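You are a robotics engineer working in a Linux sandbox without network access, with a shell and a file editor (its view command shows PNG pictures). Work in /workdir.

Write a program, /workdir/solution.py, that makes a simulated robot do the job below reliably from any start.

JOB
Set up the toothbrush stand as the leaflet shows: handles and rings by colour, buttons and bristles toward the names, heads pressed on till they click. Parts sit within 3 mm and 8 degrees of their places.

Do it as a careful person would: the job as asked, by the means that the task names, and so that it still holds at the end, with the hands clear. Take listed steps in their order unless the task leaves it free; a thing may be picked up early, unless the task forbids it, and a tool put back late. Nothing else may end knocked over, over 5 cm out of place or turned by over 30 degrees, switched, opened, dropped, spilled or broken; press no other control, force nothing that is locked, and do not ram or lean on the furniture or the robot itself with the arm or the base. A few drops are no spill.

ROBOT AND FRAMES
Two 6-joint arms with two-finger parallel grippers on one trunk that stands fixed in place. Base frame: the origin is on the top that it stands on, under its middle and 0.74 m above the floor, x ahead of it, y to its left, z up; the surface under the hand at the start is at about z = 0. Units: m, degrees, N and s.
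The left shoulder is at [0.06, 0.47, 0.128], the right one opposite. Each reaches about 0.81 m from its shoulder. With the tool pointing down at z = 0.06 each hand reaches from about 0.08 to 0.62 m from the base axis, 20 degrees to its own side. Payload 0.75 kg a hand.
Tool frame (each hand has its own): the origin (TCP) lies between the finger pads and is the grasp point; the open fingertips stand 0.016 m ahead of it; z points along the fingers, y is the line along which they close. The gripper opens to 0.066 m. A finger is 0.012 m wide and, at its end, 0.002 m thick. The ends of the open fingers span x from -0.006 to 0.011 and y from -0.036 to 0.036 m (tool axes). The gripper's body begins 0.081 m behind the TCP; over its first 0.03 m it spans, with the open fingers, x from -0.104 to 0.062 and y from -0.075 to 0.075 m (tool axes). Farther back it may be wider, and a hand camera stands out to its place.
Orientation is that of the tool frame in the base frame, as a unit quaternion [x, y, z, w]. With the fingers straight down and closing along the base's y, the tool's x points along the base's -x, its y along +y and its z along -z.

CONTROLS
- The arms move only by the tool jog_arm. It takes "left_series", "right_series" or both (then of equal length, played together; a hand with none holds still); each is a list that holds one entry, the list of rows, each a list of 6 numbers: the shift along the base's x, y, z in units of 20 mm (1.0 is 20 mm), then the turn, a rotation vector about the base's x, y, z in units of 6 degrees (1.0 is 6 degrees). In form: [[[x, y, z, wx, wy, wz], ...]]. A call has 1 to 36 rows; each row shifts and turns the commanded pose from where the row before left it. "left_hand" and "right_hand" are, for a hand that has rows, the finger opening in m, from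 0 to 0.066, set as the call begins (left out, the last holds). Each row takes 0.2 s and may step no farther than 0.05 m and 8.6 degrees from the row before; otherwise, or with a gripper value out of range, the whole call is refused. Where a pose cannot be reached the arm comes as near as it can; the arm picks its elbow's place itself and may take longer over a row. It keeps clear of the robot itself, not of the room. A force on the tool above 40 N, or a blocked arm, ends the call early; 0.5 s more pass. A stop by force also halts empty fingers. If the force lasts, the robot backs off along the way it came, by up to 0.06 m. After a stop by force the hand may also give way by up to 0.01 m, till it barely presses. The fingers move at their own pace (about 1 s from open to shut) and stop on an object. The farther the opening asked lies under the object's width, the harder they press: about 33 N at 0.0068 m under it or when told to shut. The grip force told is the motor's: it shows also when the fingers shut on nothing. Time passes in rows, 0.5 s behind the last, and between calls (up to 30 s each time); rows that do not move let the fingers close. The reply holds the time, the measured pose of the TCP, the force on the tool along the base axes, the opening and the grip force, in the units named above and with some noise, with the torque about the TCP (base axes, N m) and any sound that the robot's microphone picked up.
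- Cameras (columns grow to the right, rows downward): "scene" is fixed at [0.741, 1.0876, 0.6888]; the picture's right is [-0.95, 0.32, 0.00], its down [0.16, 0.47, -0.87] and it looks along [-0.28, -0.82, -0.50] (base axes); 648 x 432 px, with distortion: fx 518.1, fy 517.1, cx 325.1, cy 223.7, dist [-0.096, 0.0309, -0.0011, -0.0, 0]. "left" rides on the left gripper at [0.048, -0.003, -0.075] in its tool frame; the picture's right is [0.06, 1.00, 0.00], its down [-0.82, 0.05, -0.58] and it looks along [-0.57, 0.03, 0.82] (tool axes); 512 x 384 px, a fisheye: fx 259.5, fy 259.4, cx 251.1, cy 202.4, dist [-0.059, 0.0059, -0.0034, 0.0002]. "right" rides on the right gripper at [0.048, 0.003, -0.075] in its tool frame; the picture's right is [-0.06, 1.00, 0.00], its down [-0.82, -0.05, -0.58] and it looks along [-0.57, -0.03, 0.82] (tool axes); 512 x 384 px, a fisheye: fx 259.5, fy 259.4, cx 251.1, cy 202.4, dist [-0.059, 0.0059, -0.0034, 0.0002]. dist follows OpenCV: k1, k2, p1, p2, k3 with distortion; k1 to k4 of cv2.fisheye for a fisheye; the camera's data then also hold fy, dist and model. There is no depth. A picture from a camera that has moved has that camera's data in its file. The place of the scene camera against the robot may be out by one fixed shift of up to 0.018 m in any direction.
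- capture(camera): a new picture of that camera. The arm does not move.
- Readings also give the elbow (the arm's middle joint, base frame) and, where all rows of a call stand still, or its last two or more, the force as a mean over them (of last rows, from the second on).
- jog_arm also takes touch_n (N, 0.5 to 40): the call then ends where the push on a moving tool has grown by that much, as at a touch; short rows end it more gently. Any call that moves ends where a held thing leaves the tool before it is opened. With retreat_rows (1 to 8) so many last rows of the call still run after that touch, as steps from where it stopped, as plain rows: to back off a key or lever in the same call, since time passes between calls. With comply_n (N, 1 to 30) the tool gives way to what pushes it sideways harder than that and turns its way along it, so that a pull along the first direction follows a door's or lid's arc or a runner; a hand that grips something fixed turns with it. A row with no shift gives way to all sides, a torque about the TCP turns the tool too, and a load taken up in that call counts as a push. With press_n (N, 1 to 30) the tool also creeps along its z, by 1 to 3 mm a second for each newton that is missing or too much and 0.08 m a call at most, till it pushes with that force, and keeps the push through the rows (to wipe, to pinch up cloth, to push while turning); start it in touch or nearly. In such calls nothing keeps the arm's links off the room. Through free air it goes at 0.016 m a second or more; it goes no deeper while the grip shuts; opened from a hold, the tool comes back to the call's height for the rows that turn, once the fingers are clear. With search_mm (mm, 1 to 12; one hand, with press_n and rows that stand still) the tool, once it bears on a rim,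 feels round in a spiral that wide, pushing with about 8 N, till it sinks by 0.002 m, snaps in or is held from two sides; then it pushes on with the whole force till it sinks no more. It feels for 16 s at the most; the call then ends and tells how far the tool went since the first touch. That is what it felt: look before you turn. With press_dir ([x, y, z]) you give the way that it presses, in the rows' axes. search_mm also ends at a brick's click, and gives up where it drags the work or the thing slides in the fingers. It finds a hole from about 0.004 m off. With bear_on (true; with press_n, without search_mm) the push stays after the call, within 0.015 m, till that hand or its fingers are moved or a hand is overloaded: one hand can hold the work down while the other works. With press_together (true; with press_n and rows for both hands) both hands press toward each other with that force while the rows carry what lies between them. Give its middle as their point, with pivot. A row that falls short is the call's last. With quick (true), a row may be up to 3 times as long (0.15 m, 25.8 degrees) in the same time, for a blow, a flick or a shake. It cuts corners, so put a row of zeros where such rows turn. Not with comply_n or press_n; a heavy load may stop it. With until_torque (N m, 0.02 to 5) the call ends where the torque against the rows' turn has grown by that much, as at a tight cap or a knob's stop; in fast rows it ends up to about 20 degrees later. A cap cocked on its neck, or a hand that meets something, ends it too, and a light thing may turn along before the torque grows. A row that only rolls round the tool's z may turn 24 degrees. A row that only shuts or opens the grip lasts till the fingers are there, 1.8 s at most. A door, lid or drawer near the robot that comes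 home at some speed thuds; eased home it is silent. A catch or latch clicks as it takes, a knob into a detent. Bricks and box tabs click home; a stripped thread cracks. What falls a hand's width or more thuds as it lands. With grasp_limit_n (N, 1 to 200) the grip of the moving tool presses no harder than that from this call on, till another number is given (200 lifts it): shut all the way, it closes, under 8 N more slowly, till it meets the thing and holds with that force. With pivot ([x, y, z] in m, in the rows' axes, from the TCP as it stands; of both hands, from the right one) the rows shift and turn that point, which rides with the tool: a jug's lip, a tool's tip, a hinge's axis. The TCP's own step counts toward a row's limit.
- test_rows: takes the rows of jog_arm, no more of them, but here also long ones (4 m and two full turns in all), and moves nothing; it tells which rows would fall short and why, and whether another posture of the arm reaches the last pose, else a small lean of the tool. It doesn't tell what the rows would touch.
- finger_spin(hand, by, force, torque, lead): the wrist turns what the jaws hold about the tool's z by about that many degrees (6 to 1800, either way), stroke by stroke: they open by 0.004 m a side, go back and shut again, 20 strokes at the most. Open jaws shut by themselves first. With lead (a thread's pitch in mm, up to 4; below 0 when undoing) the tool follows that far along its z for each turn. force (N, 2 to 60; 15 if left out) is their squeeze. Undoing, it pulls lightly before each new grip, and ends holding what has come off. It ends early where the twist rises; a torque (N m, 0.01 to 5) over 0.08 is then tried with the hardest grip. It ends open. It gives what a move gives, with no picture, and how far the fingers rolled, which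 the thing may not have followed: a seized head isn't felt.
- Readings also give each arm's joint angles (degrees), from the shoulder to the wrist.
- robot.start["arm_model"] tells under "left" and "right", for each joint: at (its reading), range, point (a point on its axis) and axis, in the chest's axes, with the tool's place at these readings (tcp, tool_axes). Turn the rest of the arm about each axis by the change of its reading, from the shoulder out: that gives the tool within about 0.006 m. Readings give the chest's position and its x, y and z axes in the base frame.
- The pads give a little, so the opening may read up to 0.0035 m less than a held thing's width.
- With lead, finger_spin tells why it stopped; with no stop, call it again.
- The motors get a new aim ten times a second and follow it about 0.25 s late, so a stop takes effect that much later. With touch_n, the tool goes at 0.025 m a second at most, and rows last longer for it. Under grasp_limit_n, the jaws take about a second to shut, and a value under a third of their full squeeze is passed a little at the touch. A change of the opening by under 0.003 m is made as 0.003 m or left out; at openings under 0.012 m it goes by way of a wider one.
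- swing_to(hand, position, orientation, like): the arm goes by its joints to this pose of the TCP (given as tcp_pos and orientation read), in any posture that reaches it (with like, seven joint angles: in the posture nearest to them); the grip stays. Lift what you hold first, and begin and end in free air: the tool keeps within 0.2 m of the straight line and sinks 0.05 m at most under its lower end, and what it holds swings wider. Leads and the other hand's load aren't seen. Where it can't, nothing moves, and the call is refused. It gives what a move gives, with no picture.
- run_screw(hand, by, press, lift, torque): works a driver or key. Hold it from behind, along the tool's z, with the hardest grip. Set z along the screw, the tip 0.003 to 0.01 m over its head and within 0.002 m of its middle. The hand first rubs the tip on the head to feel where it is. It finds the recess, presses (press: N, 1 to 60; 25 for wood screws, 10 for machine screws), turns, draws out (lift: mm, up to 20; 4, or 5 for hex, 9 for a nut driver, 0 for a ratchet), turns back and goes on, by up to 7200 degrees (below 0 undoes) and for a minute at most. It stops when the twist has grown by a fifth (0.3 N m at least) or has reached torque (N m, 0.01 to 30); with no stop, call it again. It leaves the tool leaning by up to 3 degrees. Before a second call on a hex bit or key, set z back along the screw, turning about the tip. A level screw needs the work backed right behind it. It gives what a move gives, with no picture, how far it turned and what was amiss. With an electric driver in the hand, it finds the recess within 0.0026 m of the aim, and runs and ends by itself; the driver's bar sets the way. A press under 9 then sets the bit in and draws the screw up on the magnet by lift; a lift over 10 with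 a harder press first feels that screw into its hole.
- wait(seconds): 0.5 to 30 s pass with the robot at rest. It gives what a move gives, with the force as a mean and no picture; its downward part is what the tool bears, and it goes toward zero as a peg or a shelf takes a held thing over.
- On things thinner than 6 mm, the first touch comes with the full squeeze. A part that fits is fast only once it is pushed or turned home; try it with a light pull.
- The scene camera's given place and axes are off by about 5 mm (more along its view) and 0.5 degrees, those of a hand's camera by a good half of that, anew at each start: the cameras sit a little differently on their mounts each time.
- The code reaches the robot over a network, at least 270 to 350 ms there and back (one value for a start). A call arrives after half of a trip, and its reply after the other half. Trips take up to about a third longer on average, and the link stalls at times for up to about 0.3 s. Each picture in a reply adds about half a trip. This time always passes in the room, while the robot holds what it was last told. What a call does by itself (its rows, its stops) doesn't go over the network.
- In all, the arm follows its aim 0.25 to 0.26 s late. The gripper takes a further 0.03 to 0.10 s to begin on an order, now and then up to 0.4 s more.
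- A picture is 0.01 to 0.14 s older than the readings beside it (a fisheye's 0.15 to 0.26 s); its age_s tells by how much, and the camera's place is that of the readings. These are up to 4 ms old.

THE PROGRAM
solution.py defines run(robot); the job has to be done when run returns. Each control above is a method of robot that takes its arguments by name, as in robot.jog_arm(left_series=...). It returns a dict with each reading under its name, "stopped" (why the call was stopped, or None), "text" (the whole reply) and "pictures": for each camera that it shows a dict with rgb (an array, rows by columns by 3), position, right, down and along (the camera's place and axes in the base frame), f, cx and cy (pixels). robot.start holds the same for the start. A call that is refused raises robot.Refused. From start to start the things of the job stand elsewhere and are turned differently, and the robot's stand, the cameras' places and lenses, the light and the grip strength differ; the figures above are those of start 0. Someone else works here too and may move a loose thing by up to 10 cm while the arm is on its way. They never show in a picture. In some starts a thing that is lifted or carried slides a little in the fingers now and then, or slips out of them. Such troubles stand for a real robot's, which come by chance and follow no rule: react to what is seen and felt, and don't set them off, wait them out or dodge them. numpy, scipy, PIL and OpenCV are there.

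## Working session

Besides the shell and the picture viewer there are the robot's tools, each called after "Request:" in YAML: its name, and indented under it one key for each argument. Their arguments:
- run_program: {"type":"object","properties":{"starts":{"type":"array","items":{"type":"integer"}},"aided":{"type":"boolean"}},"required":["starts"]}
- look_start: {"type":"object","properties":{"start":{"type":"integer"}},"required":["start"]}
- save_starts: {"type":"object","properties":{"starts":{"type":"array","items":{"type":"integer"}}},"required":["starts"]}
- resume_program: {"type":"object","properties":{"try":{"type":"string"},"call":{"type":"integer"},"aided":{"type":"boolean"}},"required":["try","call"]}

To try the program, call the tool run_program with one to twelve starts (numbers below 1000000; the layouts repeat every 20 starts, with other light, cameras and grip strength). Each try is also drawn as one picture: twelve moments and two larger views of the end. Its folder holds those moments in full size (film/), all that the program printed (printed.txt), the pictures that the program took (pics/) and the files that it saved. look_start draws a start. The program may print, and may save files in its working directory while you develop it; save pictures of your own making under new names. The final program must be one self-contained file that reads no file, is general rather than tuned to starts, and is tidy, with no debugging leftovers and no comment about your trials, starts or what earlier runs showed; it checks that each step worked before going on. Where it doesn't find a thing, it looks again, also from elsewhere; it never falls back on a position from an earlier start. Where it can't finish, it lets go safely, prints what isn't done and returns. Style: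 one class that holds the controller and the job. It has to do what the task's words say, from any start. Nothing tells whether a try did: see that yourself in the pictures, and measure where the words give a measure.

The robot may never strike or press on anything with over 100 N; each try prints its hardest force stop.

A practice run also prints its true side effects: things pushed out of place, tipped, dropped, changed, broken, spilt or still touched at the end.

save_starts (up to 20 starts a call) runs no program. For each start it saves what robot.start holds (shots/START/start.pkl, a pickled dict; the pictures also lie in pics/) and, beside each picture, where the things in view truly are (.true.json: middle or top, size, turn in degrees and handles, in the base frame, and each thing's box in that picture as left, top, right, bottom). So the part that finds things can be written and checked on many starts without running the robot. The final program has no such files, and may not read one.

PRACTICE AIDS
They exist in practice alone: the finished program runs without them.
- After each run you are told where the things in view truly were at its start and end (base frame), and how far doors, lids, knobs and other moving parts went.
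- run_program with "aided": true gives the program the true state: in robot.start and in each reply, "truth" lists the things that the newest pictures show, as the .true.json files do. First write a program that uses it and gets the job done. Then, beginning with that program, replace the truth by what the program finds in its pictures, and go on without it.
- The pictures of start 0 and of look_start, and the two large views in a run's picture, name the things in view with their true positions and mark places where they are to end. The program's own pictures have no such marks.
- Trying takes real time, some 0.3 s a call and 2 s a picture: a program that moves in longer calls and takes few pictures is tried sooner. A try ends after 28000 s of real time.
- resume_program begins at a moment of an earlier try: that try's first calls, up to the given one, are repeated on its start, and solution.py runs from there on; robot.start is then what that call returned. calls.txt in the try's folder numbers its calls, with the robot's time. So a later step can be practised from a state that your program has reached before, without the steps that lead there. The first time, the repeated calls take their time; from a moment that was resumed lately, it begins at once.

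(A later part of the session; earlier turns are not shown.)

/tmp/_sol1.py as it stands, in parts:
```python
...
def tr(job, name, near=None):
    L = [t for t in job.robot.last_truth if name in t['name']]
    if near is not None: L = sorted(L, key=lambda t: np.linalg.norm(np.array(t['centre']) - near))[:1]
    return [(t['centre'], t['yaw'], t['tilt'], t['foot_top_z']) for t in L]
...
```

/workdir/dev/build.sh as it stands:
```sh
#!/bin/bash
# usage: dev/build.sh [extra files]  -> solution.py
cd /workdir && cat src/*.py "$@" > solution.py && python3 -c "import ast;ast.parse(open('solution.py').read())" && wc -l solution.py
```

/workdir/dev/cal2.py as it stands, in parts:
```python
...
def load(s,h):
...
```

Request:
run_program:
  starts: [28,30]
  aided: true

```text
start 28: the program ran to its end; ended at 247 s after 63 calls; force stops 0; side effects: none; picture: runs/017_start28/film.png
truly, at the start (base frame, m): toothbrush stand middle [0.188, -0.037, 0.015], turned -101.0 degrees; teal brush handle middle [0.296, 0.233, 0.08], turned -114.0 degrees; blue brush handle middle [0.178, 0.254, 0.08], turned -91.0 degrees; blue marker ring middle [0.275, -0.23, 0.004], turned 18.0 degrees; pink brush handle middle [0.355, 0.223, 0.08], turned -106.0 degrees; pink marker ring middle [0.022, -0.203, 0.004], turned 101.0 degrees; yellow brush handle middle [0.237, 0.244, 0.08], turned -84.0 degrees; yellow marker ring middle [0.05, -0.164, 0.004], turned 159.0 degrees; green rinse cup middle [0.312, -0.433, 0.038], turned -56.0 degrees; fresh brush head middle [0.058, -0.333, 0.052], turned -90.0 degrees; fresh brush head middle [0.118, -0.333, 0.052], turned -90.0 degrees; fresh brush head middle [0.178, -0.333, 0.052], turned -90.0 degrees; fresh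 brush head middle [0.238, -0.333, 0.052], turned -90.0 degrees; leaflet middle [0.444, -0.152, 0.133], turned -85.0 degrees; peg board middle [0.15, -0.305, 0.014], turned -90.0 degrees; handle block middle [0.267, 0.239, 0.012], turned -100.0 degrees
truly, at the end (base frame, m): toothbrush stand middle [0.188, -0.037, 0.015], turned -101.0 degrees; teal brush handle middle [0.296, 0.233, 0.08], turned -114.0 degrees; blue brush handle middle [0.178, 0.254, 0.08], turned -91.0 degrees; pink brush handle middle [0.355, 0.223, 0.08], turned -106.0 degrees; pink marker ring middle [0.022, -0.203, 0.004], turned 101.0 degrees; yellow brush handle middle [0.237, 0.244, 0.08], turned -84.0 degrees; yellow marker ring middle [0.05, -0.164, 0.004], turned 159.0 degrees; green rinse cup middle [0.312, -0.433, 0.038], turned -56.0 degrees; fresh brush head middle [0.058, -0.333, 0.052], turned -90.0 degrees; fresh brush head middle [0.118, -0.333, 0.052], turned -90.0 degrees; handle block middle [0.267, 0.239, 0.012], turned -100.0 degrees
solution.py:2179: RuntimeWarning: invalid value encountered in arccos
  LOG('   plan', _short(job, part), p.hand, 'final' if p.final else 'relay %s' % p.target[:2, 3].round(3), 'pitch', round(np.arccos(-p.G[2, 2]) / DEG * (-1 if p.G[2, 0] > 0 else 1)), 'w', p.width, 'worth %.2f' % p.worth)
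-1 if p.G[2, 0] > 0 else 1)), 'w', p.width, 'worth %.2f' % p.worth)
                                                                                                                      ~~~~~^^^^^^^^^^^^^^^^^^^^^^^^^^^^^^^^^^^^^^^^^^^^^^^^^^^^^^^^^^^^
ValueError: cannot convert float NaN to integer

start 30: the program ran to its end; ended at 401 s after 125 calls; force stops 0; side effects: none; picture: runs/017_start30/film.png
truly, at the start (base frame, m): toothbrush stand middle [0.399, 0.021, 0.015], turned 75.0 degrees; teal brush handle middle [0.416, -0.254, 0.08], turned 72.0 degrees; teal marker ring middle [0.538, 0.298, 0.016], turned 92.0 degrees; blue brush handle middle [0.535, -0.262, 0.08], turned 95.0 degrees; blue marker ring middle [0.241, 0.17, 0.004], turned 94.0 degrees; pink brush handle middle [0.356, -0.249, 0.08], turned 80.0 degrees; pink marker ring middle [0.577, 0.292, 0.016], turned 59.0 degrees; yellow brush handle middle [0.475, -0.258, 0.08], turned 102.0 degrees; yellow marker ring middle [0.527, 0.144, 0.004], turned -164.0 degrees; green rinse cup middle [0.48, 0.495, 0.038], turned 28.0 degrees; fresh brush head middle [0.599, 0.355, 0.052], turned 92.0 degrees; fresh brush head middle [0.539, 0.353, 0.052], turned 92.0 degrees; fresh brush head middle [0.479, 0.352, 0.052], turned 92.0 degrees; fresh brush head middle [0.419, 0.35, 0.052], turned 92.0 degrees; leaflet middle [0.182, -0.077, 0.133], turned 96.0 degrees; handle block middle [0.445, -0.256, 0.012], turned 86.0 degrees
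truly, at the end (base frame, m): toothbrush stand middle [0.399, 0.021, 0.015], turned 75.0 degrees; teal brush handle middle [0.365, -0.1, 0.084], turned 74.0 degrees; teal marker ring middle [0.538, 0.298, 0.016], turned 92.0 degrees; blue brush handle middle [0.535, -0.262, 0.08], turned 95.0 degrees; blue marker ring middle [0.241, 0.17, 0.004], turned 94.0 degrees; pink brush handle middle [0.356, -0.249, 0.08], turned 80.0 degrees; pink marker ring middle [0.577, 0.292, 0.016], turned 59.0 degrees; yellow brush handle middle [0.475, -0.258, 0.08], turned 102.0 degrees; yellow marker ring middle [0.527, 0.144, 0.004], turned -164.0 degrees; green rinse cup middle [0.48, 0.495, 0.038], turned 28.0 degrees; fresh brush head middle [0.599, 0.355, 0.052], turned 92.0 degrees; fresh brush head middle [0.539, 0.353, 0.052], turned 92.0 degrees; fresh brush head middle [0.479, 0.352, 0.052], turned 92.0 degrees; fresh brush head middle [0.419, 0.35, 0.052], turned 92.0 degrees; handle block middle [0.445, -0.256, 0.012], turned 86.0 degrees; leaflet middle [0.182, -0.077, 0.133], turned 96.0 degrees
solution.py:2179: RuntimeWarning: invalid value encountered in arccos
  LOG('   plan', _short(job, part), p.hand, 'final' if p.final else 'relay %s' % p.target[:2, 3].round(3), 'pitch', round(np.arccos(-p.G[2, 2]) / DEG * (-1 if p.G[2, 0] > 0 else 1)), 'w', p.width, 'worth %.2f' % p.worth)
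-1 if p.G[2, 0] > 0 else 1)), 'w', p.width, 'worth %.2f' % p.worth)
                                                                                                                      ~~~~~^^^^^^^^^^^^^^^^^^^^^^^^^^^^^^^^^^^^^^^^^^^^^^^^^^^^^^^^^^^^
ValueError: cannot convert float NaN to integer
```

```bash
cd /workdir && sed -i "s/np.arccos(-p.G\[2, 2\])/np.arccos(np.clip(-p.G[2, 2], -1, 1))/" dev/trace.py && grep -v "^ *File\|^    " runs/017_start30/trace.txt | cut -c1-260 | head -120; grep "touch" runs/017_start30/trace.txt
```

```text
0 [0s] survey
   find leaf True 7 score 0.60 [ 0.174 -0.07   0.   ] e[-8,7,0]
   find boar True 7 score 0.84 [0.504 0.324 0.   ] 
   find bloc True 7 score 0.67 [ 0.401 -0.247  0.   ] e[-44,9,0]
   find cup True 7 score 0.76 [0.477 0.498 0.   ] e[-3,3,-1]
   find thand True 7 score 0.56 [ 0.416 -0.252  0.024] e[0,2,18]y35
   find bhand True 7 score 0.69 [ 0.534 -0.26   0.   ] e[-1,2,-6]y98
   find phand True 7 score 0.76 [ 0.353 -0.247  0.024] e[-3,2,18]y163
   find yhand True 7 score 0.70 [ 0.475 -0.256  0.024] e[0,2,18]y49
   find tring True 7 score 0.71 [0.538 0.299 0.012] e[0,1,0]
   find bring True 7 score 0.82 [0.239 0.172 0.   ] e[-2,2,0]
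   find pring True 7 score 0.89 [0.576 0.295 0.012] e[-1,3,0]
   find yring True 7 score 0.74 [0.52  0.146 0.009] e[-3,3,5]t90/0
   find head0 True 7 score 0.80 [0.415 0.352 0.012] e[-1,2,0]y-3
   find head1 True 7 score 0.79 [0.475 0.354 0.012] e[-1,2,0]y-2
   find head2 True 7 score 0.79 [0.535 0.356 0.012] e[-1,3,0]y0
   find head3 True 7 score 0.74 [0.596 0.358 0.012] e[-1,3,0]y-2
   find leaf True 7 score 0.60 [ 0.174 -0.069  0.   ] e[-8,8,0]
   find boar True 7 score 0.88 [0.504 0.325 0.   ] 
   find bloc True 7 score 0.88 [ 0.442 -0.251  0.   ] e[-3,5,0]
   find cup True 7 score 0.79 [0.477 0.499 0.   ] e[-3,4,-1]
   find thand True 7 score 0.77 [ 0.414 -0.249  0.006] e[-2,5,0]y58
   find bhand True 7 score 0.63 [ 0.531 -0.258  0.006] e[-4,4,0]y-59
   find phand True 7 score 0.89 [ 0.355 -0.246  0.006] e[-1,3,0]y-159
   find yhand True 7 score 0.78 [ 0.474 -0.255  0.006] e[-1,3,0]y113
   find tring True 7 score 0.70 [0.535 0.303 0.012] e[-3,5,0]
   find bring True 7 score 0.79 [0.238 0.172 0.   ] e[-3,2,0]
   find pring True 7 score 0.89 [0.575 0.296 0.012] e[-2,4,0]
   find yring True 7 score 0.66 [0.527 0.149 0.   ] e[0,5,0]
   find head0 True 7 score 0.79 [0.415 0.353 0.012] e[-2,2,0]y-12
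   find head1 True 7 score 0.79 [0.475 0.354 0.012] e[-1,2,0]y-1
   find head2 True 7 score 0.78 [0.535 0.356 0.012] e[-1,4,0]y3
   find head3 True 7 score 0.74 [0.596 0.358 0.012] e[-1,3,0]y-3
25 [58s] calibrate left
   #10 l stan:F(0.80,1.00,0.99,349,16)e[-2,2,0]y0 bloc:T yring:F
   #11 l stan:F(0.85,0.98,1.00,337,5)e[-2,2,0]y0 yring:F
   #12 l stan:F(0.54,1.00,0.99,294,14)e[-1,2,0]y-0 bloc:F
   #13 l stan:F(0.64,1.00,0.98,296,7)e[-1,2,0]y-0 leaf:T bloc:F bring:F
34 [82s] calibrate right
   #14 r stan:F(0.84,1.00,0.99,354,3)e[-1,2,0]y-0 boar:F
   #15 r stan:F(0.75,1.00,1.00,306,7)e[-1,2,0]y-0 boar:F
   #16 r stan:F(0.96,1.00,1.00,325,6)e[-1,2,0]y-0 boar:F
   #17 r stan:F(0.86,1.00,1.00,336,3)e[-1,2,0]y-0
44 [103s] bring thand
44 [103s] study thand
   #18 r bloc:F thand:F(0.73,1.00,0.90,133,6)e[-2,2,0]y58 bhand:F phand:F yhand:T
   #19 r stan:F(0.36,0.95,0.86,100,5)e[-1,2,0]y-0 leaf:T bloc:F thand:F(0.50,1.00,0.73,97,6)e[-2,2,0]y58 yhand:F
   #20 r stan:F(0.54,0.99,0.98,135,1)e[-1,2,0]y-0 leaf:T thand:F(0.44,0.98,0.88,67,4)e[-2,2,0]y2 yhand:F thand:-56~5.4
   #21 r stan:F(0.95,1.00,1.00,246,1)e[-1,2,0]y-0 leaf:T thand:F(0.63,0.85,0.92,130,0)e[-2,2,0]y2 thand:-0~1.6
   in_place thand False [161.9  -3.8   0.2  -1.3] 2 e[-2,2,0]y2
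   plan thand right final pitch 0 w 0.028 worth 1.42
53 [120s] pick thand 
   #22 r stan:F(0.49,1.00,1.00,118,2)e[-1,2,0]y-0 bloc:F thand:F(0.73,0.97,0.94,119,1)e[-2,2,0]y2 phand:F yhand:T phand:+159~2.0
   #23 r stan:F(0.24,1.00,1.00,61,0)e[-1,2,0]y-0 thand:F(0.73,0.87,0.90,128,0)e[-2,2,0]y2 yhand:T
   #24 r thand:F(0.73,0.79,0.92,147,0)e[-2,2,0]y2 yhand:T
   shut 0.0264 32.9
   #25 r stan:F(0.26,1.00,1.00,62,1)e[-1,2,0]y-0 thand*:F(0.56,0.72,0.89,137,1)e[-1,2,1]y2 yhand:T
   plan thand* right final pitch 2 w None worth 1.00
68 [135s] fit_in thand* 
   #26 r stan:F(0.48,1.00,1.00,169,3)e[-1,2,0]y-0 bloc:T thand*:F(0.51,0.92,0.87,135,0)e[-2,2,0]y2t21/21 phand:F
   #27 r stan:F(0.89,1.00,1.00,306,1)e[-1,2,0]y-0 bloc:T thand*:F(0.59,0.51,0.92,134,2)e[-1,2,1]y1 phand:F
74 [147s] feel_in thand* 
   #28 r stan:F(0.84,1.00,1.00,274,1)e[-1,2,0]y-0 bloc:T thand*:F(0.60,0.49,0.90,140,0)e[-1,2,0]y2 phand:F
85 [158s] push_down thand* 
90 [166s] let_go thand*   stan
   #29 r stan:F(0.81,1.00,1.00,270,0)e[-1,2,0]y-0 bloc:T thand:F phand:F
94 [171s] study thand
   #30 r stan:F(0.27,1.00,1.00,85,0)e[-1,2,0]y-0 leaf:T thand:F(0.73,0.90,0.91,137,3)e[-1,2,0]y1
   in_place thand True [ 0.5 -0.5  0.1  0.3] 2 e[-1,2,0]y1
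96 [175s] bring bhand
96 [175s] study bhand
   #31 r stan:F(0.27,0.99,0.93,68,2)e[-1,2,0]y-0 leaf:T bloc:F bhand:F(0.56,1.00,0.98,83,3)e[-1,3,0]y-59 yhand:T
   #32 r stan:F(0.63,0.99,0.98,152,2)e[-1,2,0]y-0 bhand:F(0.73,0.99,0.86,138,6)e[-1,3,0]y-59 yhand:F
   #33 r bhand:F(0.50,1.00,0.92,73,5)e[-1,2,0]y-59 yhand:T
   #34 r bloc:F bhand:F(0.73,0.87,0.92,134,5)e[-1,2,0]y-59 yhand:T
   #35 l bloc:F bhand:F(0.73,1.00,0.86,122,3)e[-1,2,0]y-59 yhand:F
   #36 l bloc:T bhand:F(0.73,1.00,0.88,97,7)e[-1,2,0]y-59 yhand:F yhand:-108~6.4
   #37 l bhand:F(0.66,0.99,0.89,75,4)e[0,2,0]y-59 phand:F yhand:F
   #38 l bhand:F(0.73,1.00,0.92,94,6)e[0,1,0]y-59
   #39 r bhand:F(0.24,1.00,0.95,35,4)e[0,2,0]y-59 yhand:F
   #40 r stan:F(0.48,1.00,0.99,121,2)e[-1,2,0]y-0 bloc:F bhand:F(0.33,0.99,0.92,59,2)e[-1,2,0]y-0 bhand:+59~5.4
   #41 r stan:F(0.66,0.99,0.99,158,3)e[-1,2,0]y-0 bloc:T bhand:F(0.32,0.98,0.90,63,4)e[-1,2,0]y-0 bhand:-0~2.7
   in_place bhand False [265.4  -4.    0.1  19.8] 2 e[-1,2,0]y-0
Traceback (most recent call last):
ValueError: cannot convert float NaN to integer

END 125 41 227s
      81 touch F0 aside [1.1 1.4] above 18.3 lean 0.4 yaw 0.1 miss [1.1 1.4 3.3] [-0.3, 0.3, 2.7] 0.0264
      82 touch F0 aside [-0.8 -0. ] above 24.0 lean 0.3 yaw 0.0 miss [-1.9 -1.4  0. ] [1.9, 3.3, -3.8] 0.0264
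      85 touch F0 aside [0.6 0.3] above 17.1 lean 0.6 yaw 0.4 miss [0.6 0.3 2.1] [-1.3, -1.3, 0.0] 0.0264
      86 touch F0 aside [1.3 1.1] above 11.2 lean 0.8 yaw -0.1 miss [0.7 0.8 1.1] [-2.3, -2.3, -0.9] 0.0264
      87 touch F0 aside [0.3 0.1] above 6.2 lean 1.4 yaw 0.1 miss [-0.3 -0.2  2. ] [-3.2, -3.0, -0.6] 0.0264
      88 touch F0 aside [0.7 1.1] above 2.0 lean 1.5 yaw 0.1 miss [0.1 0.8 2.8] [0.6, 0.5, 2.7] 0.0264
      89 touch F0 aside [-0.1  0.3] above 0.6 lean 2.0 yaw -0.2 miss [-0.7  0.   2.6] [-6.7, -8.5, -1.0] 0.0264
      90 touch F0 aside [-0.4  0.4] above 0.6 lean 2.0 yaw 0.3 miss [-1.   0.1  2.6] [-1.7, -1.7, -2.8] 0.0264
      91 touch F0 aside [-0.4  0.4] above 0.6 lean 2.0 yaw 0.3 miss [0. 0. 0.] [-2.3, -2.4, -3.8] 0.0264
```

```bash
cd /workdir && dev/build.sh dev/aid.py dev/trace.py
```

```text
2221 solution.py
```

Request:
run_program:
  starts: [28,30,22,20]
  aided: true

```text
start 28: the program ran to its end; ended at 1573 s after 532 calls; force stops 1, the hardest at 40 N; side effects: none; picture: runs/018_start28/film.png
truly, at the start (base frame, m): toothbrush stand middle [0.188, -0.037, 0.015], turned -101.0 degrees; teal brush handle middle [0.296, 0.233, 0.08], turned -114.0 degrees; blue brush handle middle [0.178, 0.254, 0.08], turned -91.0 degrees; blue marker ring middle [0.275, -0.23, 0.004], turned 18.0 degrees; pink brush handle middle [0.355, 0.223, 0.08], turned -106.0 degrees; pink marker ring middle [0.022, -0.203, 0.004], turned 101.0 degrees; yellow brush handle middle [0.237, 0.244, 0.08], turned -84.0 degrees; yellow marker ring middle [0.05, -0.164, 0.004], turned 159.0 degrees; green rinse cup middle [0.312, -0.433, 0.038], turned -56.0 degrees; fresh brush head middle [0.058, -0.333, 0.052], turned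 -90.0 degrees; fresh brush head middle [0.118, -0.333, 0.052], turned -90.0 degrees; fresh brush head middle [0.178, -0.333, 0.052], turned -90.0 degrees; fresh brush head middle [0.238, -0.333, 0.052], turned -90.0 degrees; leaflet middle [0.444, -0.152, 0.133], turned -85.0 degrees; peg board middle [0.15, -0.305, 0.014], turned -90.0 degrees; handle block middle [0.267, 0.239, 0.012], turned -100.0 degrees
truly, at the end (base frame, m): toothbrush stand middle [0.188, -0.037, 0.015], turned -101.0 degrees; teal brush handle middle [0.297, 0.232, 0.08], turned -114.0 degrees; teal marker ring middle [0.066, -0.123, 0.004], turned 64.0 degrees; blue brush handle middle [0.201, 0.032, 0.084], turned -101.0 degrees; blue marker ring middle [0.275, -0.23, 0.004], turned 18.0 degrees; pink brush handle middle [0.191, -0.023, 0.084], turned -98.0 degrees; pink marker ring middle [0.191, -0.023, 0.132], turned 154.0 degrees; yellow brush handle middle [0.18, -0.076, 0.084], turned -102.0 degrees; yellow marker ring middle [0.18, -0.076, 0.132], turned -80.0 degrees; fresh brush head middle [0.057, -0.333, 0.052], turned -90.0 degrees; fresh brush head middle [0.295, 0.233, 0.175], turned -103.0 degrees; fresh brush head middle [0.009, 0.107, 0.006], turned 62.0 degrees; fresh brush head middle [0.237, -0.334, 0.052], turned -90.0 degrees
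Not done: teal handle
Not done: teal ring
Not done: blue ring
Not done: head
Not done: head
Not done: head
Not done: cup
~~~~~~~^^^^^^^^^^^^^^
  File "solution.py", line 1518, in go_to_posture
    self.follow(hand, path[keep], rest=3)
    ~~~~~~~~~~~^^^^^^^^^^^^^^^^^^^^^^^^^^
  File "solution.py", line 1456, in follow
    raise Setback(f'the {hand} arm did not arrive')
<run_path>.Setback: the right arm did not arrive

start 30: the program ran to its end; ended at 3021 s after 1231 calls; force stops 0; side effects: sonic cup is still touched; picture: runs/018_start30/film.png
truly, at the start (base frame, m): toothbrush stand middle [0.399, 0.021, 0.015], turned 75.0 degrees; teal brush handle middle [0.416, -0.254, 0.08], turned 72.0 degrees; teal marker ring middle [0.538, 0.298, 0.016], turned 92.0 degrees; blue brush handle middle [0.535, -0.262, 0.08], turned 95.0 degrees; blue marker ring middle [0.241, 0.17, 0.004], turned 94.0 degrees; pink brush handle middle [0.356, -0.249, 0.08], turned 80.0 degrees; pink marker ring middle [0.577, 0.292, 0.016], turned 59.0 degrees; yellow brush handle middle [0.475, -0.258, 0.08], turned 102.0 degrees; yellow marker ring middle [0.527, 0.144, 0.004], turned -164.0 degrees; green rinse cup middle [0.48, 0.495, 0.038], turned 28.0 degrees; fresh brush head middle [0.599, 0.355, 0.052], turned 92.0 degrees; fresh brush head middle [0.539, 0.353, 0.052], turned 92.0 degrees; fresh brush head middle [0.479, 0.352, 0.052], turned 92.0 degrees; fresh brush head middle [0.419, 0.35, 0.052], turned 92.0 degrees; leaflet middle [0.182, -0.077, 0.133], turned 96.0 degrees; handle block middle [0.445, -0.256, 0.012], turned 86.0 degrees
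truly, at the end (base frame, m): toothbrush stand middle [0.378, 0.03, 0.015], turned 82.0 degrees; teal brush handle middle [0.33, 0.074, 0.013], turned -8.0 degrees; blue brush handle middle [0.369, -0.039, 0.084], turned 76.0 degrees; blue marker ring middle [0.369, -0.04, 0.132], turned 132.0 degrees; pink brush handle middle [0.376, 0.014, 0.084], turned 81.0 degrees; pink marker ring middle [0.375, 0.014, 0.132], turned -90.0 degrees; yellow brush handle middle [0.383, 0.069, 0.084], turned 92.0 degrees; yellow marker ring middle [0.383, 0.069, 0.132], turned -124.0 degrees; green rinse cup middle [0.361, 0.202, 0.074], turned -47.0 degrees; fresh brush head middle [0.385, 0.069, 0.178], turned 84.0 degrees; fresh brush head middle [0.371, -0.039, 0.178], turned 81.0 degrees; fresh brush head middle [0.342, 0.168, 0.014], turned -8.0 degrees; fresh brush head middle [0.378, 0.014, 0.178], turned 84.0 degrees; peg board middle [0.498, 0.327, 0.014], turned 91.0 degrees; leaflet middle [0.162, -0.085, 0.133], turned 101.0 degrees
Not done: head
Not done: cup
~~~~~~~~^^^^^^^^^^^^^^
  File "solution.py", line 1518, in go_to_posture
    self.follow(hand, path[keep], rest=3)
    ~~~~~~~~~~~^^^^^^^^^^^^^^^^^^^^^^^^^^
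  File "solution.py", line 1456, in follow
    raise Setback(f'the {hand} arm did not arrive')
<run_path>.Setback: the left arm did not arrive

start 22: the program ran to its end; ended at 2038 s after 697 calls; force stops 2, the hardest at 47 N; side effects: none; picture: runs/018_start22/film.png
truly, at the start (base frame, m): toothbrush stand middle [0.122, -0.047, 0.015], turned 83.0 degrees; teal marker ring middle [0.12, 0.241, 0.008], turned 13.0 degrees; blue brush handle middle [0.146, -0.278, 0.08], turned 102.0 degrees; blue marker ring middle [-0.074, 0.089, 0.004], turned -154.0 degrees; pink marker ring middle [0.269, 0.089, 0.004], turned 45.0 degrees; yellow brush handle middle [0.086, -0.281, 0.08], turned 109.0 degrees; yellow marker ring middle [0.063, 0.257, 0.016], turned -53.0 degrees; green rinse cup middle [0.273, 0.291, 0.038], turned -41.0 degrees; fresh brush head middle [0.174, 0.344, 0.052], turned 98.0 degrees; fresh brush head middle [0.115, 0.335, 0.052], turned 98.0 degrees; fresh brush head middle [0.055, 0.327, 0.052], turned 98.0 degrees; fresh brush head middle [-0.004, 0.319, 0.052], turned 98.0 degrees; handle block middle [0.056, -0.282, 0.012], turned 93.0 degrees; peg board middle [0.087, 0.303, 0.014], turned 98.0 degrees
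truly, at the end (base frame, m): toothbrush stand middle [0.122, -0.047, 0.015], turned 83.0 degrees; teal brush handle middle [0.106, -0.171, 0.084], turned 82.0 degrees; teal marker ring middle [0.107, -0.171, 0.132], turned -110.0 degrees; blue brush handle middle [0.113, -0.117, 0.084], turned 78.0 degrees; blue marker ring middle [0.113, -0.116, 0.132], turned -137.0 degrees; pink brush handle middle [0.12, -0.062, 0.084], turned 90.0 degrees; pink marker ring middle [0.12, -0.063, 0.132], turned 70.0 degrees; yellow brush handle middle [0.126, -0.007, 0.084], turned 82.0 degrees; green rinse cup middle [0.273, 0.291, 0.038], turned -41.0 degrees; fresh brush head middle [0.215, -0.16, 0.006], turned 46.0 degrees; fresh brush head middle [0.119, 0.337, 0.052], turned 98.0 degrees; fresh brush head middle [0.059, 0.328, 0.052], turned 98.0 degrees; fresh brush head middle [0.224, 0.052, 0.006], turned -76.0 degrees
Not done: head
Not done: head
Not done: head
Not done: head
Not done: cup
~~~~~~~~^^^^^^^^^^^^^^
  File "solution.py", line 1518, in go_to_posture
    self.follow(hand, path[keep], rest=3)
    ~~~~~~~~~~~^^^^^^^^^^^^^^^^^^^^^^^^^^
  File "solution.py", line 1456, in follow
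    raise Setback(f'the {hand} arm did not arrive')
<run_path>.Setback: the left arm did not arrive

start 20: the program ran to its end; ended at 2821 s after 1285 calls; force stops 1, the hardest at 41 N; side effects: sonic cup is still touched; picture: runs/018_start20/film.png
truly, at the start (base frame, m): toothbrush stand middle [0.45, -0.105, 0.015], turned 69.0 degrees; teal brush handle middle [0.364, -0.315, 0.08], turned 76.0 degrees; teal marker ring middle [0.569, 0.119, 0.004], turned -133.0 degrees; blue brush handle middle [0.484, -0.314, 0.08], turned 99.0 degrees; blue marker ring middle [0.354, 0.192, 0.016], turned -147.0 degrees; pink brush handle middle [0.304, -0.316, 0.08], turned 84.0 degrees; pink marker ring middle [0.64, 0.149, 0.004], turned -26.0 degrees; yellow brush handle middle [0.424, -0.315, 0.08], turned 106.0 degrees; yellow marker ring middle [0.463, 0.192, 0.016], turned 122.0 degrees; green rinse cup middle [0.453, 0.344, 0.038], turned -28.0 degrees; fresh brush head middle [0.553, 0.261, 0.052], turned 95.0 degrees; fresh brush head middle [0.494, 0.255, 0.052], turned 95.0 degrees; fresh brush head middle [0.434, 0.25, 0.052], turned 95.0 degrees; fresh brush head middle [0.374, 0.245, 0.052], turned 95.0 degrees; peg board middle [0.464, 0.225, 0.014], turned 95.0 degrees; leaflet middle [0.177, 0.051, 0.133], turned 96.0 degrees
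truly, at the end (base frame, m): toothbrush stand middle [0.45, -0.105, 0.015], turned 69.0 degrees; teal brush handle middle [0.405, -0.221, 0.084], turned 67.0 degrees; teal marker ring middle [0.406, -0.221, 0.132], turned 45.0 degrees; blue brush handle middle [0.425, -0.17, 0.084], turned 69.0 degrees; blue marker ring middle [0.425, -0.17, 0.132], turned 92.0 degrees; pink brush handle middle [0.528, 0.346, 0.015], turned 126.0 degrees; pink marker ring middle [0.488, 0.317, 0.015], turned 99.0 degrees; yellow brush handle middle [0.426, 0.089, 0.014], turned 130.0 degrees; yellow marker ring middle [0.388, 0.056, 0.014], turned -50.0 degrees; green rinse cup middle [0.509, 0.019, 0.119], turned -60.0 degrees; fresh brush head middle [0.364, -0.023, 0.006], turned 89.0 degrees; fresh brush head middle [0.492, 0.253, 0.052], turned 72.0 degrees; fresh brush head middle [0.355, 0.027, 0.016], turned 130.0 degrees; fresh brush head middle [0.451, 0.292, 0.018], turned 127.0 degrees; peg board middle [0.463, 0.223, 0.014], turned 95.0 degrees; leaflet middle [0.177, 0.051, 0.133], turned 96.0 degrees
Not done: head
Not done: head
Not done: head
Not done: head
Not done: cup
    ~~~~~~~~~^^^^^^^^^^^^^^^^^^^^^^^^^^^^^
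  File "solution.py", line 1428, in send
    raise Setback(f'the {hand} arm was stopped: {self.reading["stopped"]}')
<run_path>.Setback: the left arm was stopped: stopped in row 7 (left hand): the arm was blocked; the commanded pose is now the measured one
```

```bash
cd /workdir && for s in 28 22; do echo == $s; grep -n "SETBACK\|bring\|END" runs/018_start$s/trace.txt | grep -v "#\|find\|plan\|in_place\|study\|pick\|fit_in\|feel\|push\|let_go\|set_down" | cut -d: -f2- | cut -c1-150 | awk '{k=$0; gsub(/[0-9]+/,"",k); if(k==p){n++}else{if(n)print "   x"n+1; print; n=0}; p=k}' | head -45; done
```

```text
== 28
46 [119s] bring thand
SETBACK 54 teal handle: the left arm was stopped: stopped in row 24 (left hand): the arm was blocked (upper arm on something outside); the commanded p
   x2
SETBACK 58 teal handle: the left arm was stopped: stopped in row 4 (left hand): the arm was blocked (upper arm on something outside); the commanded po
   x8
SETBACK 68 teal handle: the left arm was stopped: stopped in row 20 (left hand): the arm was blocked (upper arm on something outside); the commanded p
SETBACK 72 teal handle: the left arm was stopped: stopped in row 9 (left hand): the arm was blocked (upper arm on something outside); the commanded po
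   x3
SETBACK 77 teal handle: the left arm was stopped: stopped in row 32 (left hand): the arm was blocked (upper arm on something outside); the commanded p
   x2
80 [187s] bring bhand
121 [244s] bring phand
176 [339s] bring yhand
215 [417s] bring tring
SETBACK 223 teal ring: the right arm did not arrive
   x16
243 [469s] bring bring
SETBACK 246 blue ring: the right arm did not arrive
   x3
SETBACK 251 blue ring: the right arm was stopped: stopped in row 4 (right hand): the force on the tool passed its limit at 40 N (the readings are from
SETBACK 252 blue ring: the right arm did not arrive
   x12
263 [495s] bring pring
SETBACK 265 pink ring: the right arm was stopped: stopped in row 17 (right hand): the arm was blocked; the commanded pose is now the measured one
300 [571s] bring yring
336 [654s] bring head0
   x2
SETBACK 448 head: something is not where it was
SETBACK 453 head: no way to handle the head
   x14
453 [872s] bring head2
SETBACK 453 head: no free way for the left arm
   x12
SETBACK 459 head: something is not where it was
SETBACK 491 head: the right arm did not arrive
   x3
495 [1009s] bring head3
SETBACK 497 head: the right arm did not arrive
   x16
514 [1028s] bring cup
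SETBACK 516 cup: the right arm did not arrive
   x16
END 532 125 1042s
== 22
46 [131s] bring yhand
105 [218s] bring phand
160 [307s] bring bhand
193 [356s] bring thand
223 [403s] bring yring
259 [481s] bring pring
292 [547s] bring bring
327 [625s] bring tring
SETBACK 454 teal ring: the left arm was stopped: stopped in row 7 (left hand): the force on the tool passed its limit at 43 N (the readings are from a
505 [1055s] bring head0
SETBACK 529 head: the left arm did not arrive
   x16
546 [1127s] bring head1
SETBACK 549 head: the left arm did not arrive
   x16
581 [1200s] bring head2
SETBACK 584 head: the left arm did not arrive
   x16
617 [1326s] bring head3
SETBACK 618 head: the left arm did not arrive
   x5
SETBACK 626 head: the left arm was stopped: stopped in row 4 (left hand): the force on the tool passed its limit at 47 N (the readings are from after 
SETBACK 648 head: the left arm did not arrive
   x10
657 [1401s] bring cup
SETBACK 660 cup: the left arm did not arrive
   x16
END 697 147 1485s
```

```bash
cd /workdir && cat > dev/calls.py <<'E'
import pickle,sys,numpy as np
L=pickle.load(open(f'/workdir/runs/{sys.argv[1]}/log.pkl','rb'))
for i in range(int(sys.argv[2])-1,int(sys.argv[3])):
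    n,kw,r,_=L[i]
    if n!='jog_arm': print(i+1,n,kw.get('camera','')); continue
    h='left' if 'left_series' in kw else 'right'; rows=np.array(kw[h+'_series'][0])
    extra=[l[:230] for l in r['text'].split('\n') if not l.startswith(('clock','left_','right_','chest','left joints allow','right joints allow','stops so far'))]
    print(i+1,h[0],len(rows),r[h+'_tcp_pos'],np.array(r[h+'_joint angles'])[[0,1,3,4,5,6]].round().astype(int),r[h+'_ft_force'],r[h+'_gripper_width'],*extra)
E
python3 dev/calls.py 018_start28 50 58; python3 dev/calls.py 018_start28 217 226; python3 dev/calls.py 018_start22 524 531
```

```text
50 capture left
51 l 20 [0.247, 0.2898, 0.1301] [   3   -6  139   59   81 -142] [1.0, -1.1, 2.8] 0.066
52 capture left
53 l 36 [0.2271, 0.2586, 0.4259] [ 61 -25  80 -12  96  14] [1.7, 0.7, -3.5] 0.066
54 l 24 [0.2297, 0.2553, 0.1615] [ 68 -33 141 -31  47  52] [1.6, 0.7, 0.2] 0.066 the left upper arm leant on something, up to 42 N hardest press of base, trunk or arm so far: 42 N stopped in row 24 (left hand): the arm was blocked (upper arm on something outside); the commanded pose is now the measured one
55 l 36 [0.2354, 0.2469, 0.1917] [ 62 -34 134 -19  49  42] [1.8, -0.9, -0.1] 0.066 the left upper arm leant on something, up to 44 N hardest press of base, trunk or arm so far: 44 N stopped in row 36 (left hand): the arm was blocked (upper arm on something outside); the commanded pose is now the measured one
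56 l 9 [0.2485, 0.2447, 0.1488] [ 56 -35 149 -25  22  52] [6.2, -10.2, -0.4] 0.066 the left upper arm leant on something, up to 12 N hardest press of base, trunk or arm so far: 44 N
57 capture left
58 l 36 [0.2535, 0.2391, 0.1741] [ 56 -35 143 -18  29  45] [2.1, -1.2, 3.7] 0.066 the left upper arm leant on something, up to 45 N hardest press of base, trunk or arm so far: 45 N stopped in row 4 (left hand): the arm was blocked (upper arm on something outside); the commanded pose is now the measured one
217 capture right
218 r 36 [0.0122, -0.1197, 0.2372] [110 -11 104 -23  74 111] [1.1, 0.9, 3.5] 0.066 hardest press of base, trunk or arm so far: 54 N
219 r 17 [0.0348, -0.1365, 0.0402] [117  22 113 -42  78 133] [0.2, 1.4, 2.1] 0.066 hardest press of base, trunk or arm so far: 54 N
220 capture right
221 r 36 [0.0494, -0.2996, 0.5381] [ 61 -38  69  28 100  60] [-0.2, 0.1, -5.2] 0.066 right hand out of reach, approached as far as the arm can: row 27 (row 27: the arm can't take that pose from this posture; short by 0.005 m and 1.0 degrees) hardest press of base, trunk or arm so far: 54 N
222 r 36 [0.2836, -0.4213, 0.418] [ 15 -24  77  -3 110  20] [2.3, 1.3, 6.3] 0.066 hardest press of base, trunk or arm so far: 54 N
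223 r 3 [0.2838, -0.4213, 0.4176] [ 15 -25  77  -3 110  20] [2.8, 2.1, 6.2] 0.066 hardest press of base, trunk or arm so far: 54 N
224 r 36 [0.25, -0.3815, 0.4318] [ 25 -18  66   0 126  39] [-1.8, -2.8, -7.8] 0.066 right hand out of reach, approached as far as the arm can: row 7 (row 7: joint 5 at its end (1 is at the shoulder); short by 0.007 m and 0.0 degrees) hardest press of base, trunk or arm so far: 54 N
225 r 11 [0.2259, -0.3778, 0.2978] [ 30 -34 107  -1 101  41] [2.5, 3.4, 4.2] 0.066 hardest press of base, trunk or arm so far: 54 N
226 r 36 [0.3336, -0.5427, 0.4513] [-16  -4  48   1 126  59] [-4.3, 1.6, -9.1] 0.066 right hand out of reach, approached as far as the arm can: row 9 (row 9: joint 5 at its end (1 is at the shoulder); short by 0.021 m and 5.0 degrees) hardest press of base, trunk or arm so far: 54 N
524 l 36 [0.1418, 0.0791, 0.2635] [ 74  23  53  10 123  72] [-3.8, 11.1, -6.5] 0.0099
525 l 10 [0.1723, 0.0292, 0.1392] [ 72  35  57  10 107  67] [0.8, -2.5, 2.4] 0.0099
526 capture left
527 l 20 [0.1152, 0.0414, 0.2103] [ 92  32  53 -22 119  87] [-0.4, -2.8, 4.0] 0.0099
528 capture left
529 l 27 [0.1732, 0.001, 0.2733] [ 78  42  16  -6 126 122] [-2.0, 7.5, -3.0] 0.0099 left hand out of reach, approached as far as the arm can: row 11 (row 11: joint 5 at its end (1 is at the shoulder); short by 0.007 m and 3.0 degrees)
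530 l 36 [0.1728, 0.0008, 0.2734] [ 78  42  16  -6 127 122] [-1.5, 4.4, -1.9] 0.0099 left hand out of reach, approached as far as the arm can: row 1 (row 1: joint 5 at its end (1 is at the shoulder); short by 0.032 m and 3.0 degrees)
531 l 18 [0.1743, -0.0022, 0.2614] [ 78  42  19  -6 125 122] [1.6, -6.6, 2.7] 0.0099 left hand out of reach, approached as far as the arm can: row 1 (row 1: joint 5 at its end (1 is at the shoulder); short by 0.019 m and 4.0 degrees)
```

```bash
cd /workdir && cat > dev/tr.sh <<'E'
#!/bin/bash
# tr.sh run from-pattern count : compact trace
grep -A$3 -m1 -- "$2" /workdir/runs/$1/trace.txt | sed -E 's/ (bloc|boar|leaf|[tbpy]hand|[tbpy]ring|head[0-9]|cup):[FT]( |$)/ /g; s/ (bloc|boar|leaf|[tbpy]hand|[tbpy]ring|head[0-9]|cup):[FT]( |$)/ /g; s/ (bloc|boar|leaf|[tbpy]hand|[tbpy]ring|head[0-9]|cup):[FT]( |$)/ /g; s/ stan:F\([^)]*\)[^ ]*/ S/; s/\[[0-9]+s\] //; s/ miss \[.*\] \[/ F[/; s/^ +//' | cut -c1-${4:-170}
E
chmod +x dev/tr.sh; dev/tr.sh 018_start20 "bring head0" 75
```

```text
372 bring head0
372 study head0
#113 l head0:F(0.93,0.37)e[9,-2,0]y1 head0:-3~2.0 head1:+0~2.0
#114 l head0:F(0.89,0.25)e[9,-2,0]y2 head0:+2~2.0 head2:-6~2.0 head1:+2~2.0
in_place head0 False [ 315.8 -125.2    0.2   28.9] 2 e[9,-2,0]y2
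plan head0 left final pitch 60 w 0.011 worth 1.18
377 pick head0 
#115 l head0:H(0.00,0.00)e[9,-2,0]y2 
#116 l head0:H(0.00,0.00)e[9,-2,0]y2 
#117 l head0:H(0.00,0.00)e[9,-2,0]y2
shut 0.0099 27.6
#118 l head0*:T(0.30,0.99,0.46,53,-1)e[9,-3,1]y-0
plan head0* left final pitch 59 w None worth 1.00
389 fit_in head0* 
#119 l yhand:F(0.36,1.00,0.81,60,12)e[8,-3,0]y-2 head0*:F(0.64,0.72,0.79,100,1)e[9,-2,0]y1t17/16
#120 l S yhand:F(0.45,1.00,0.79,72,14)e[8,-3,0]y-2 head0*:F(0.70,0.66,0.70,87,0)e[8,-3,0]y-1t18/18
#121 l yhand:H(0.00,0.00)e[8,-3,0]y-2 head0*:F(0.68,0.78,0.90,114,1)e[9,-4,0]y0
396 feel_in head0* 
#122 l yhand:H(0.00,0.00)e[8,-3,0]y-2 head0*:F(0.68,0.71,0.87,110,0)e[9,-4,-1]y-0
400 touch F0 aside [0.3 0.4] above 16.4 lean 0.1 yaw 0.7 F[2.6, -7.3, 1.7] 0.0099
400 push_down head0* 
401 touch F0 aside [1.1 0.3] above 13.8 lean 0.3 yaw 1.0 F[1.9, -8.2, 3.4] 0.0099
402 touch F0 aside [2.3 0.4] above 13.0 lean 0.8 yaw 0.7 F[2.7, -6.5, 3.4] 0.0099
403 touch F0 aside [0.9 0.2] above 21.2 lean 0.4 yaw 0.5 F[-4.1, 8.3, -4.8] 0.0099
406 touch F0 aside [-1.   0.7] above 13.1 lean 0.5 yaw 0.5 F[4.4, -8.8, 2.0] 0.0099
406 push_down head0* 
407 touch F0 aside [0.4 0.2] above 12.5 lean 0.5 yaw 0.6 F[4.0, -6.7, 4.4] 0.0099
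408 touch F0 aside [-0.7  0.8] above 20.1 lean 0.0 yaw 0.5 F[-3.6, 7.8, -4.9] 0.0099
411 touch F0 aside [ 0.6 -0.3] above 17.4 lean 0.5 yaw 0.2 F[0.4, -1.0, 1.0] 0.0099
411 push_down head0* 
412 touch F0 aside [1.6 0.5] above 12.8 lean 0.8 yaw 0.4 F[3.4, -6.9, 2.0] 0.0099
413 touch F0 aside [ 2.8 -1.6] above 12.6 lean 1.4 yaw 0.1 F[4.3, -10.1, 5.5] 0.0099
414 touch F0 aside [ 1.8 -1.5] above 19.7 lean 1.0 yaw -0.0 F[-2.7, 5.2, -2.9] 0.0099
417 touch F0 aside [ 0.3 -0.4] above 14.5 lean 0.5 yaw -0.1 F[3.8, -7.7, 1.5] 0.0099
417 push_down head0* 
418 touch F0 aside [ 1.7 -1.3] above 13.0 lean 1.0 yaw -0.0 F[3.0, -6.0, 2.6] 0.0099
419 touch F0 aside [ 2.1 -2. ] above 12.9 lean 1.3 yaw 0.3 F[5.4, -11.0, 5.3] 0.0099
420 touch F0 aside [ 2.  -0.7] above 21.4 lean 1.0 yaw 0.1 F[-2.9, 7.2, -4.7] 0.0099
#123 l yhand:H(0.00,0.00)e[8,-6,-8]y-3 head0*:F(0.73,0.63,0.83,105,0)e[8,-4,0]y0
425 touch F0 aside [1.4 1.6] above 17.1 lean 0.4 yaw 0.9 F[2.6, -6.1, 1.3] 0.0099
425 push_down head0* 
426 touch F0 aside [2.  1.3] above 13.2 lean 0.6 yaw 0.8 F[2.7, -4.5, 1.7] 0.0099
427 touch F0 aside [3.3 0.8] above 12.8 lean 1.1 yaw 0.8 F[3.7, -9.0, 4.5] 0.0099
428 touch F0 aside [2.7 0.6] above 21.8 lean 0.9 yaw 0.8 F[-2.3, 6.0, -4.4] 0.0099
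430 touch F0 aside [-1.3 -1.5] above 16.7 lean 0.3 yaw -0.1 F[1.5, -1.9, -0.1] 0.0099
430 push_down head0* 
431 touch F0 aside [-0.3 -2.2] above 13.2 lean 0.5 yaw -0.1 F[3.9, -8.2, 4.0] 0.0099
432 touch F0 aside [ 0.4 -2.7] above 13.1 lean 0.6 yaw -0.3 F[2.8, -7.7, 3.3] 0.0099
433 touch F0 aside [-0.3 -3.3] above 21.3 lean 0.5 yaw -0.6 F[-3.5, 6.0, -4.1] 0.0099
435 touch F0 aside [-1.9  0.6] above 20.6 lean 0.7 yaw 0.5 F[1.3, -3.1, 1.1] 0.0099
436 touch F0 aside [-2.8  0.3] above 19.3 lean 1.0 yaw 0.4 F[-2.0, 4.4, -4.6] 0.0099
439 touch F0 aside [ 2.3 -1.8] above 16.2 lean 1.0 yaw -0.1 F[1.5, -4.2, 0.7] 0.0099
439 push_down head0* 
440 touch F0 aside [ 2.5 -2.3] above 13.6 lean 1.2 yaw -0.1 F[2.2, -5.9, 1.8] 0.0099
441 touch F0 aside [ 3.1 -4.5] above 13.7 lean 1.6 yaw -0.5 F[2.7, -7.1, 3.8] 0.0099
442 touch F0 aside [ 3.1 -4.9] above 21.6 lean 1.6 yaw -0.6 F[-2.5, 4.0, -3.7] 0.0099
#124 l yhand:H(0.00,0.00)e[8,-3,0]y-2 head0*:F(0.73,0.62,0.83,104,0)e[8,-4,0]y-1
446 touch F0 aside [1.6 2.7] above 19.3 lean 0.3 yaw 0.8 F[4.1, -7.6, 2.8] 0.0099
447 touch F0 aside [1.3 1.6] above 25.5 lean 0.3 yaw 0.8 F[-3.2, 5.6, -3.2] 0.0099
449 touch F0 aside [ 1.  -3.9] above 22.1 lean 1.1 yaw -0.3 F[2.3, -4.3, 2.2] 0.0099
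450 touch F0 aside [ 1.1 -4.9] above 24.5 lean 1.4 yaw -0.2 F[-4.4, 7.2, -3.0] 0.0099
455 touch F0 aside [-2.2  0.1] above 19.4 lean 0.6 yaw -0.3 F[4.2, -8.5, 3.8] 0.0099
456 touch F0 aside [-1.5 -1. ] above 26.5 lean 0.2 yaw -0.5 F[1.9, -6.1, 1.9] 0.0099
459 touch F0 aside [2.9 3.8] above 19.4 lean 0.9 yaw 1.0 F[4.5, -9.6, 5.1] 0.0099
460 touch F0 aside [2.  4.5] above 20.9 lean 0.6 yaw 1.0 F[-2.4, 4.1, -3.6] 0.0099
#125 l yhand:H(0.00,0.00)e[7,-3,0]y-2 head0*:F(0.73,0.63,0.79,100,0)e[9,-4,0]y0
466 touch F0 aside [-1.  2.] above 19.2 lean 0.0 yaw 0.1 F[4.5, -10.7, 4.0] 0.0099
467 touch F0 aside [-1.4  3.1] above 21.5 lean 0.4 yaw -0.0 F[1.9, -4.0, -0.2] 0.0099
472 touch F0 aside [-0.5 -3.2] above 19.6 lean 1.1 yaw -0.9 F[3.2, -6.8, 2.6] 0.0099
473 touch F0 aside [-0.8 -3.8] above 22.9 lean 1.1 yaw -0.9 F[-2.8, 5.5, -3.9] 0.0099
478 touch F0 aside [ 3.5 -0.4] above 15.6 lean 1.4 yaw -0.2 F[-5.5, 10.7, -1.8] 0.0099
478 push_down head0* 
479 touch F0 aside [ 5.2 -0.2] above 13.6 lean 1.8 yaw 0.2 F[4.7, -9.0, 3.6] 0.0099
480 touch F0 aside [ 5.1 -1.7] above 13.6 lean 2.0 yaw 0.3 F[-0.5, 0.9, 2.3] 0.0099
481 touch F0 aside [ 4.9 -2. ] above 22.8 lean 1.9 yaw 0.3 F[-2.6, 6.0, -3.9] 0.0099
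484 touch F0 aside [-2.7  0.1] above 20.2 lean 0.9 yaw 0.1 F[2.7, -4.9, 3.2] 0.0099
```

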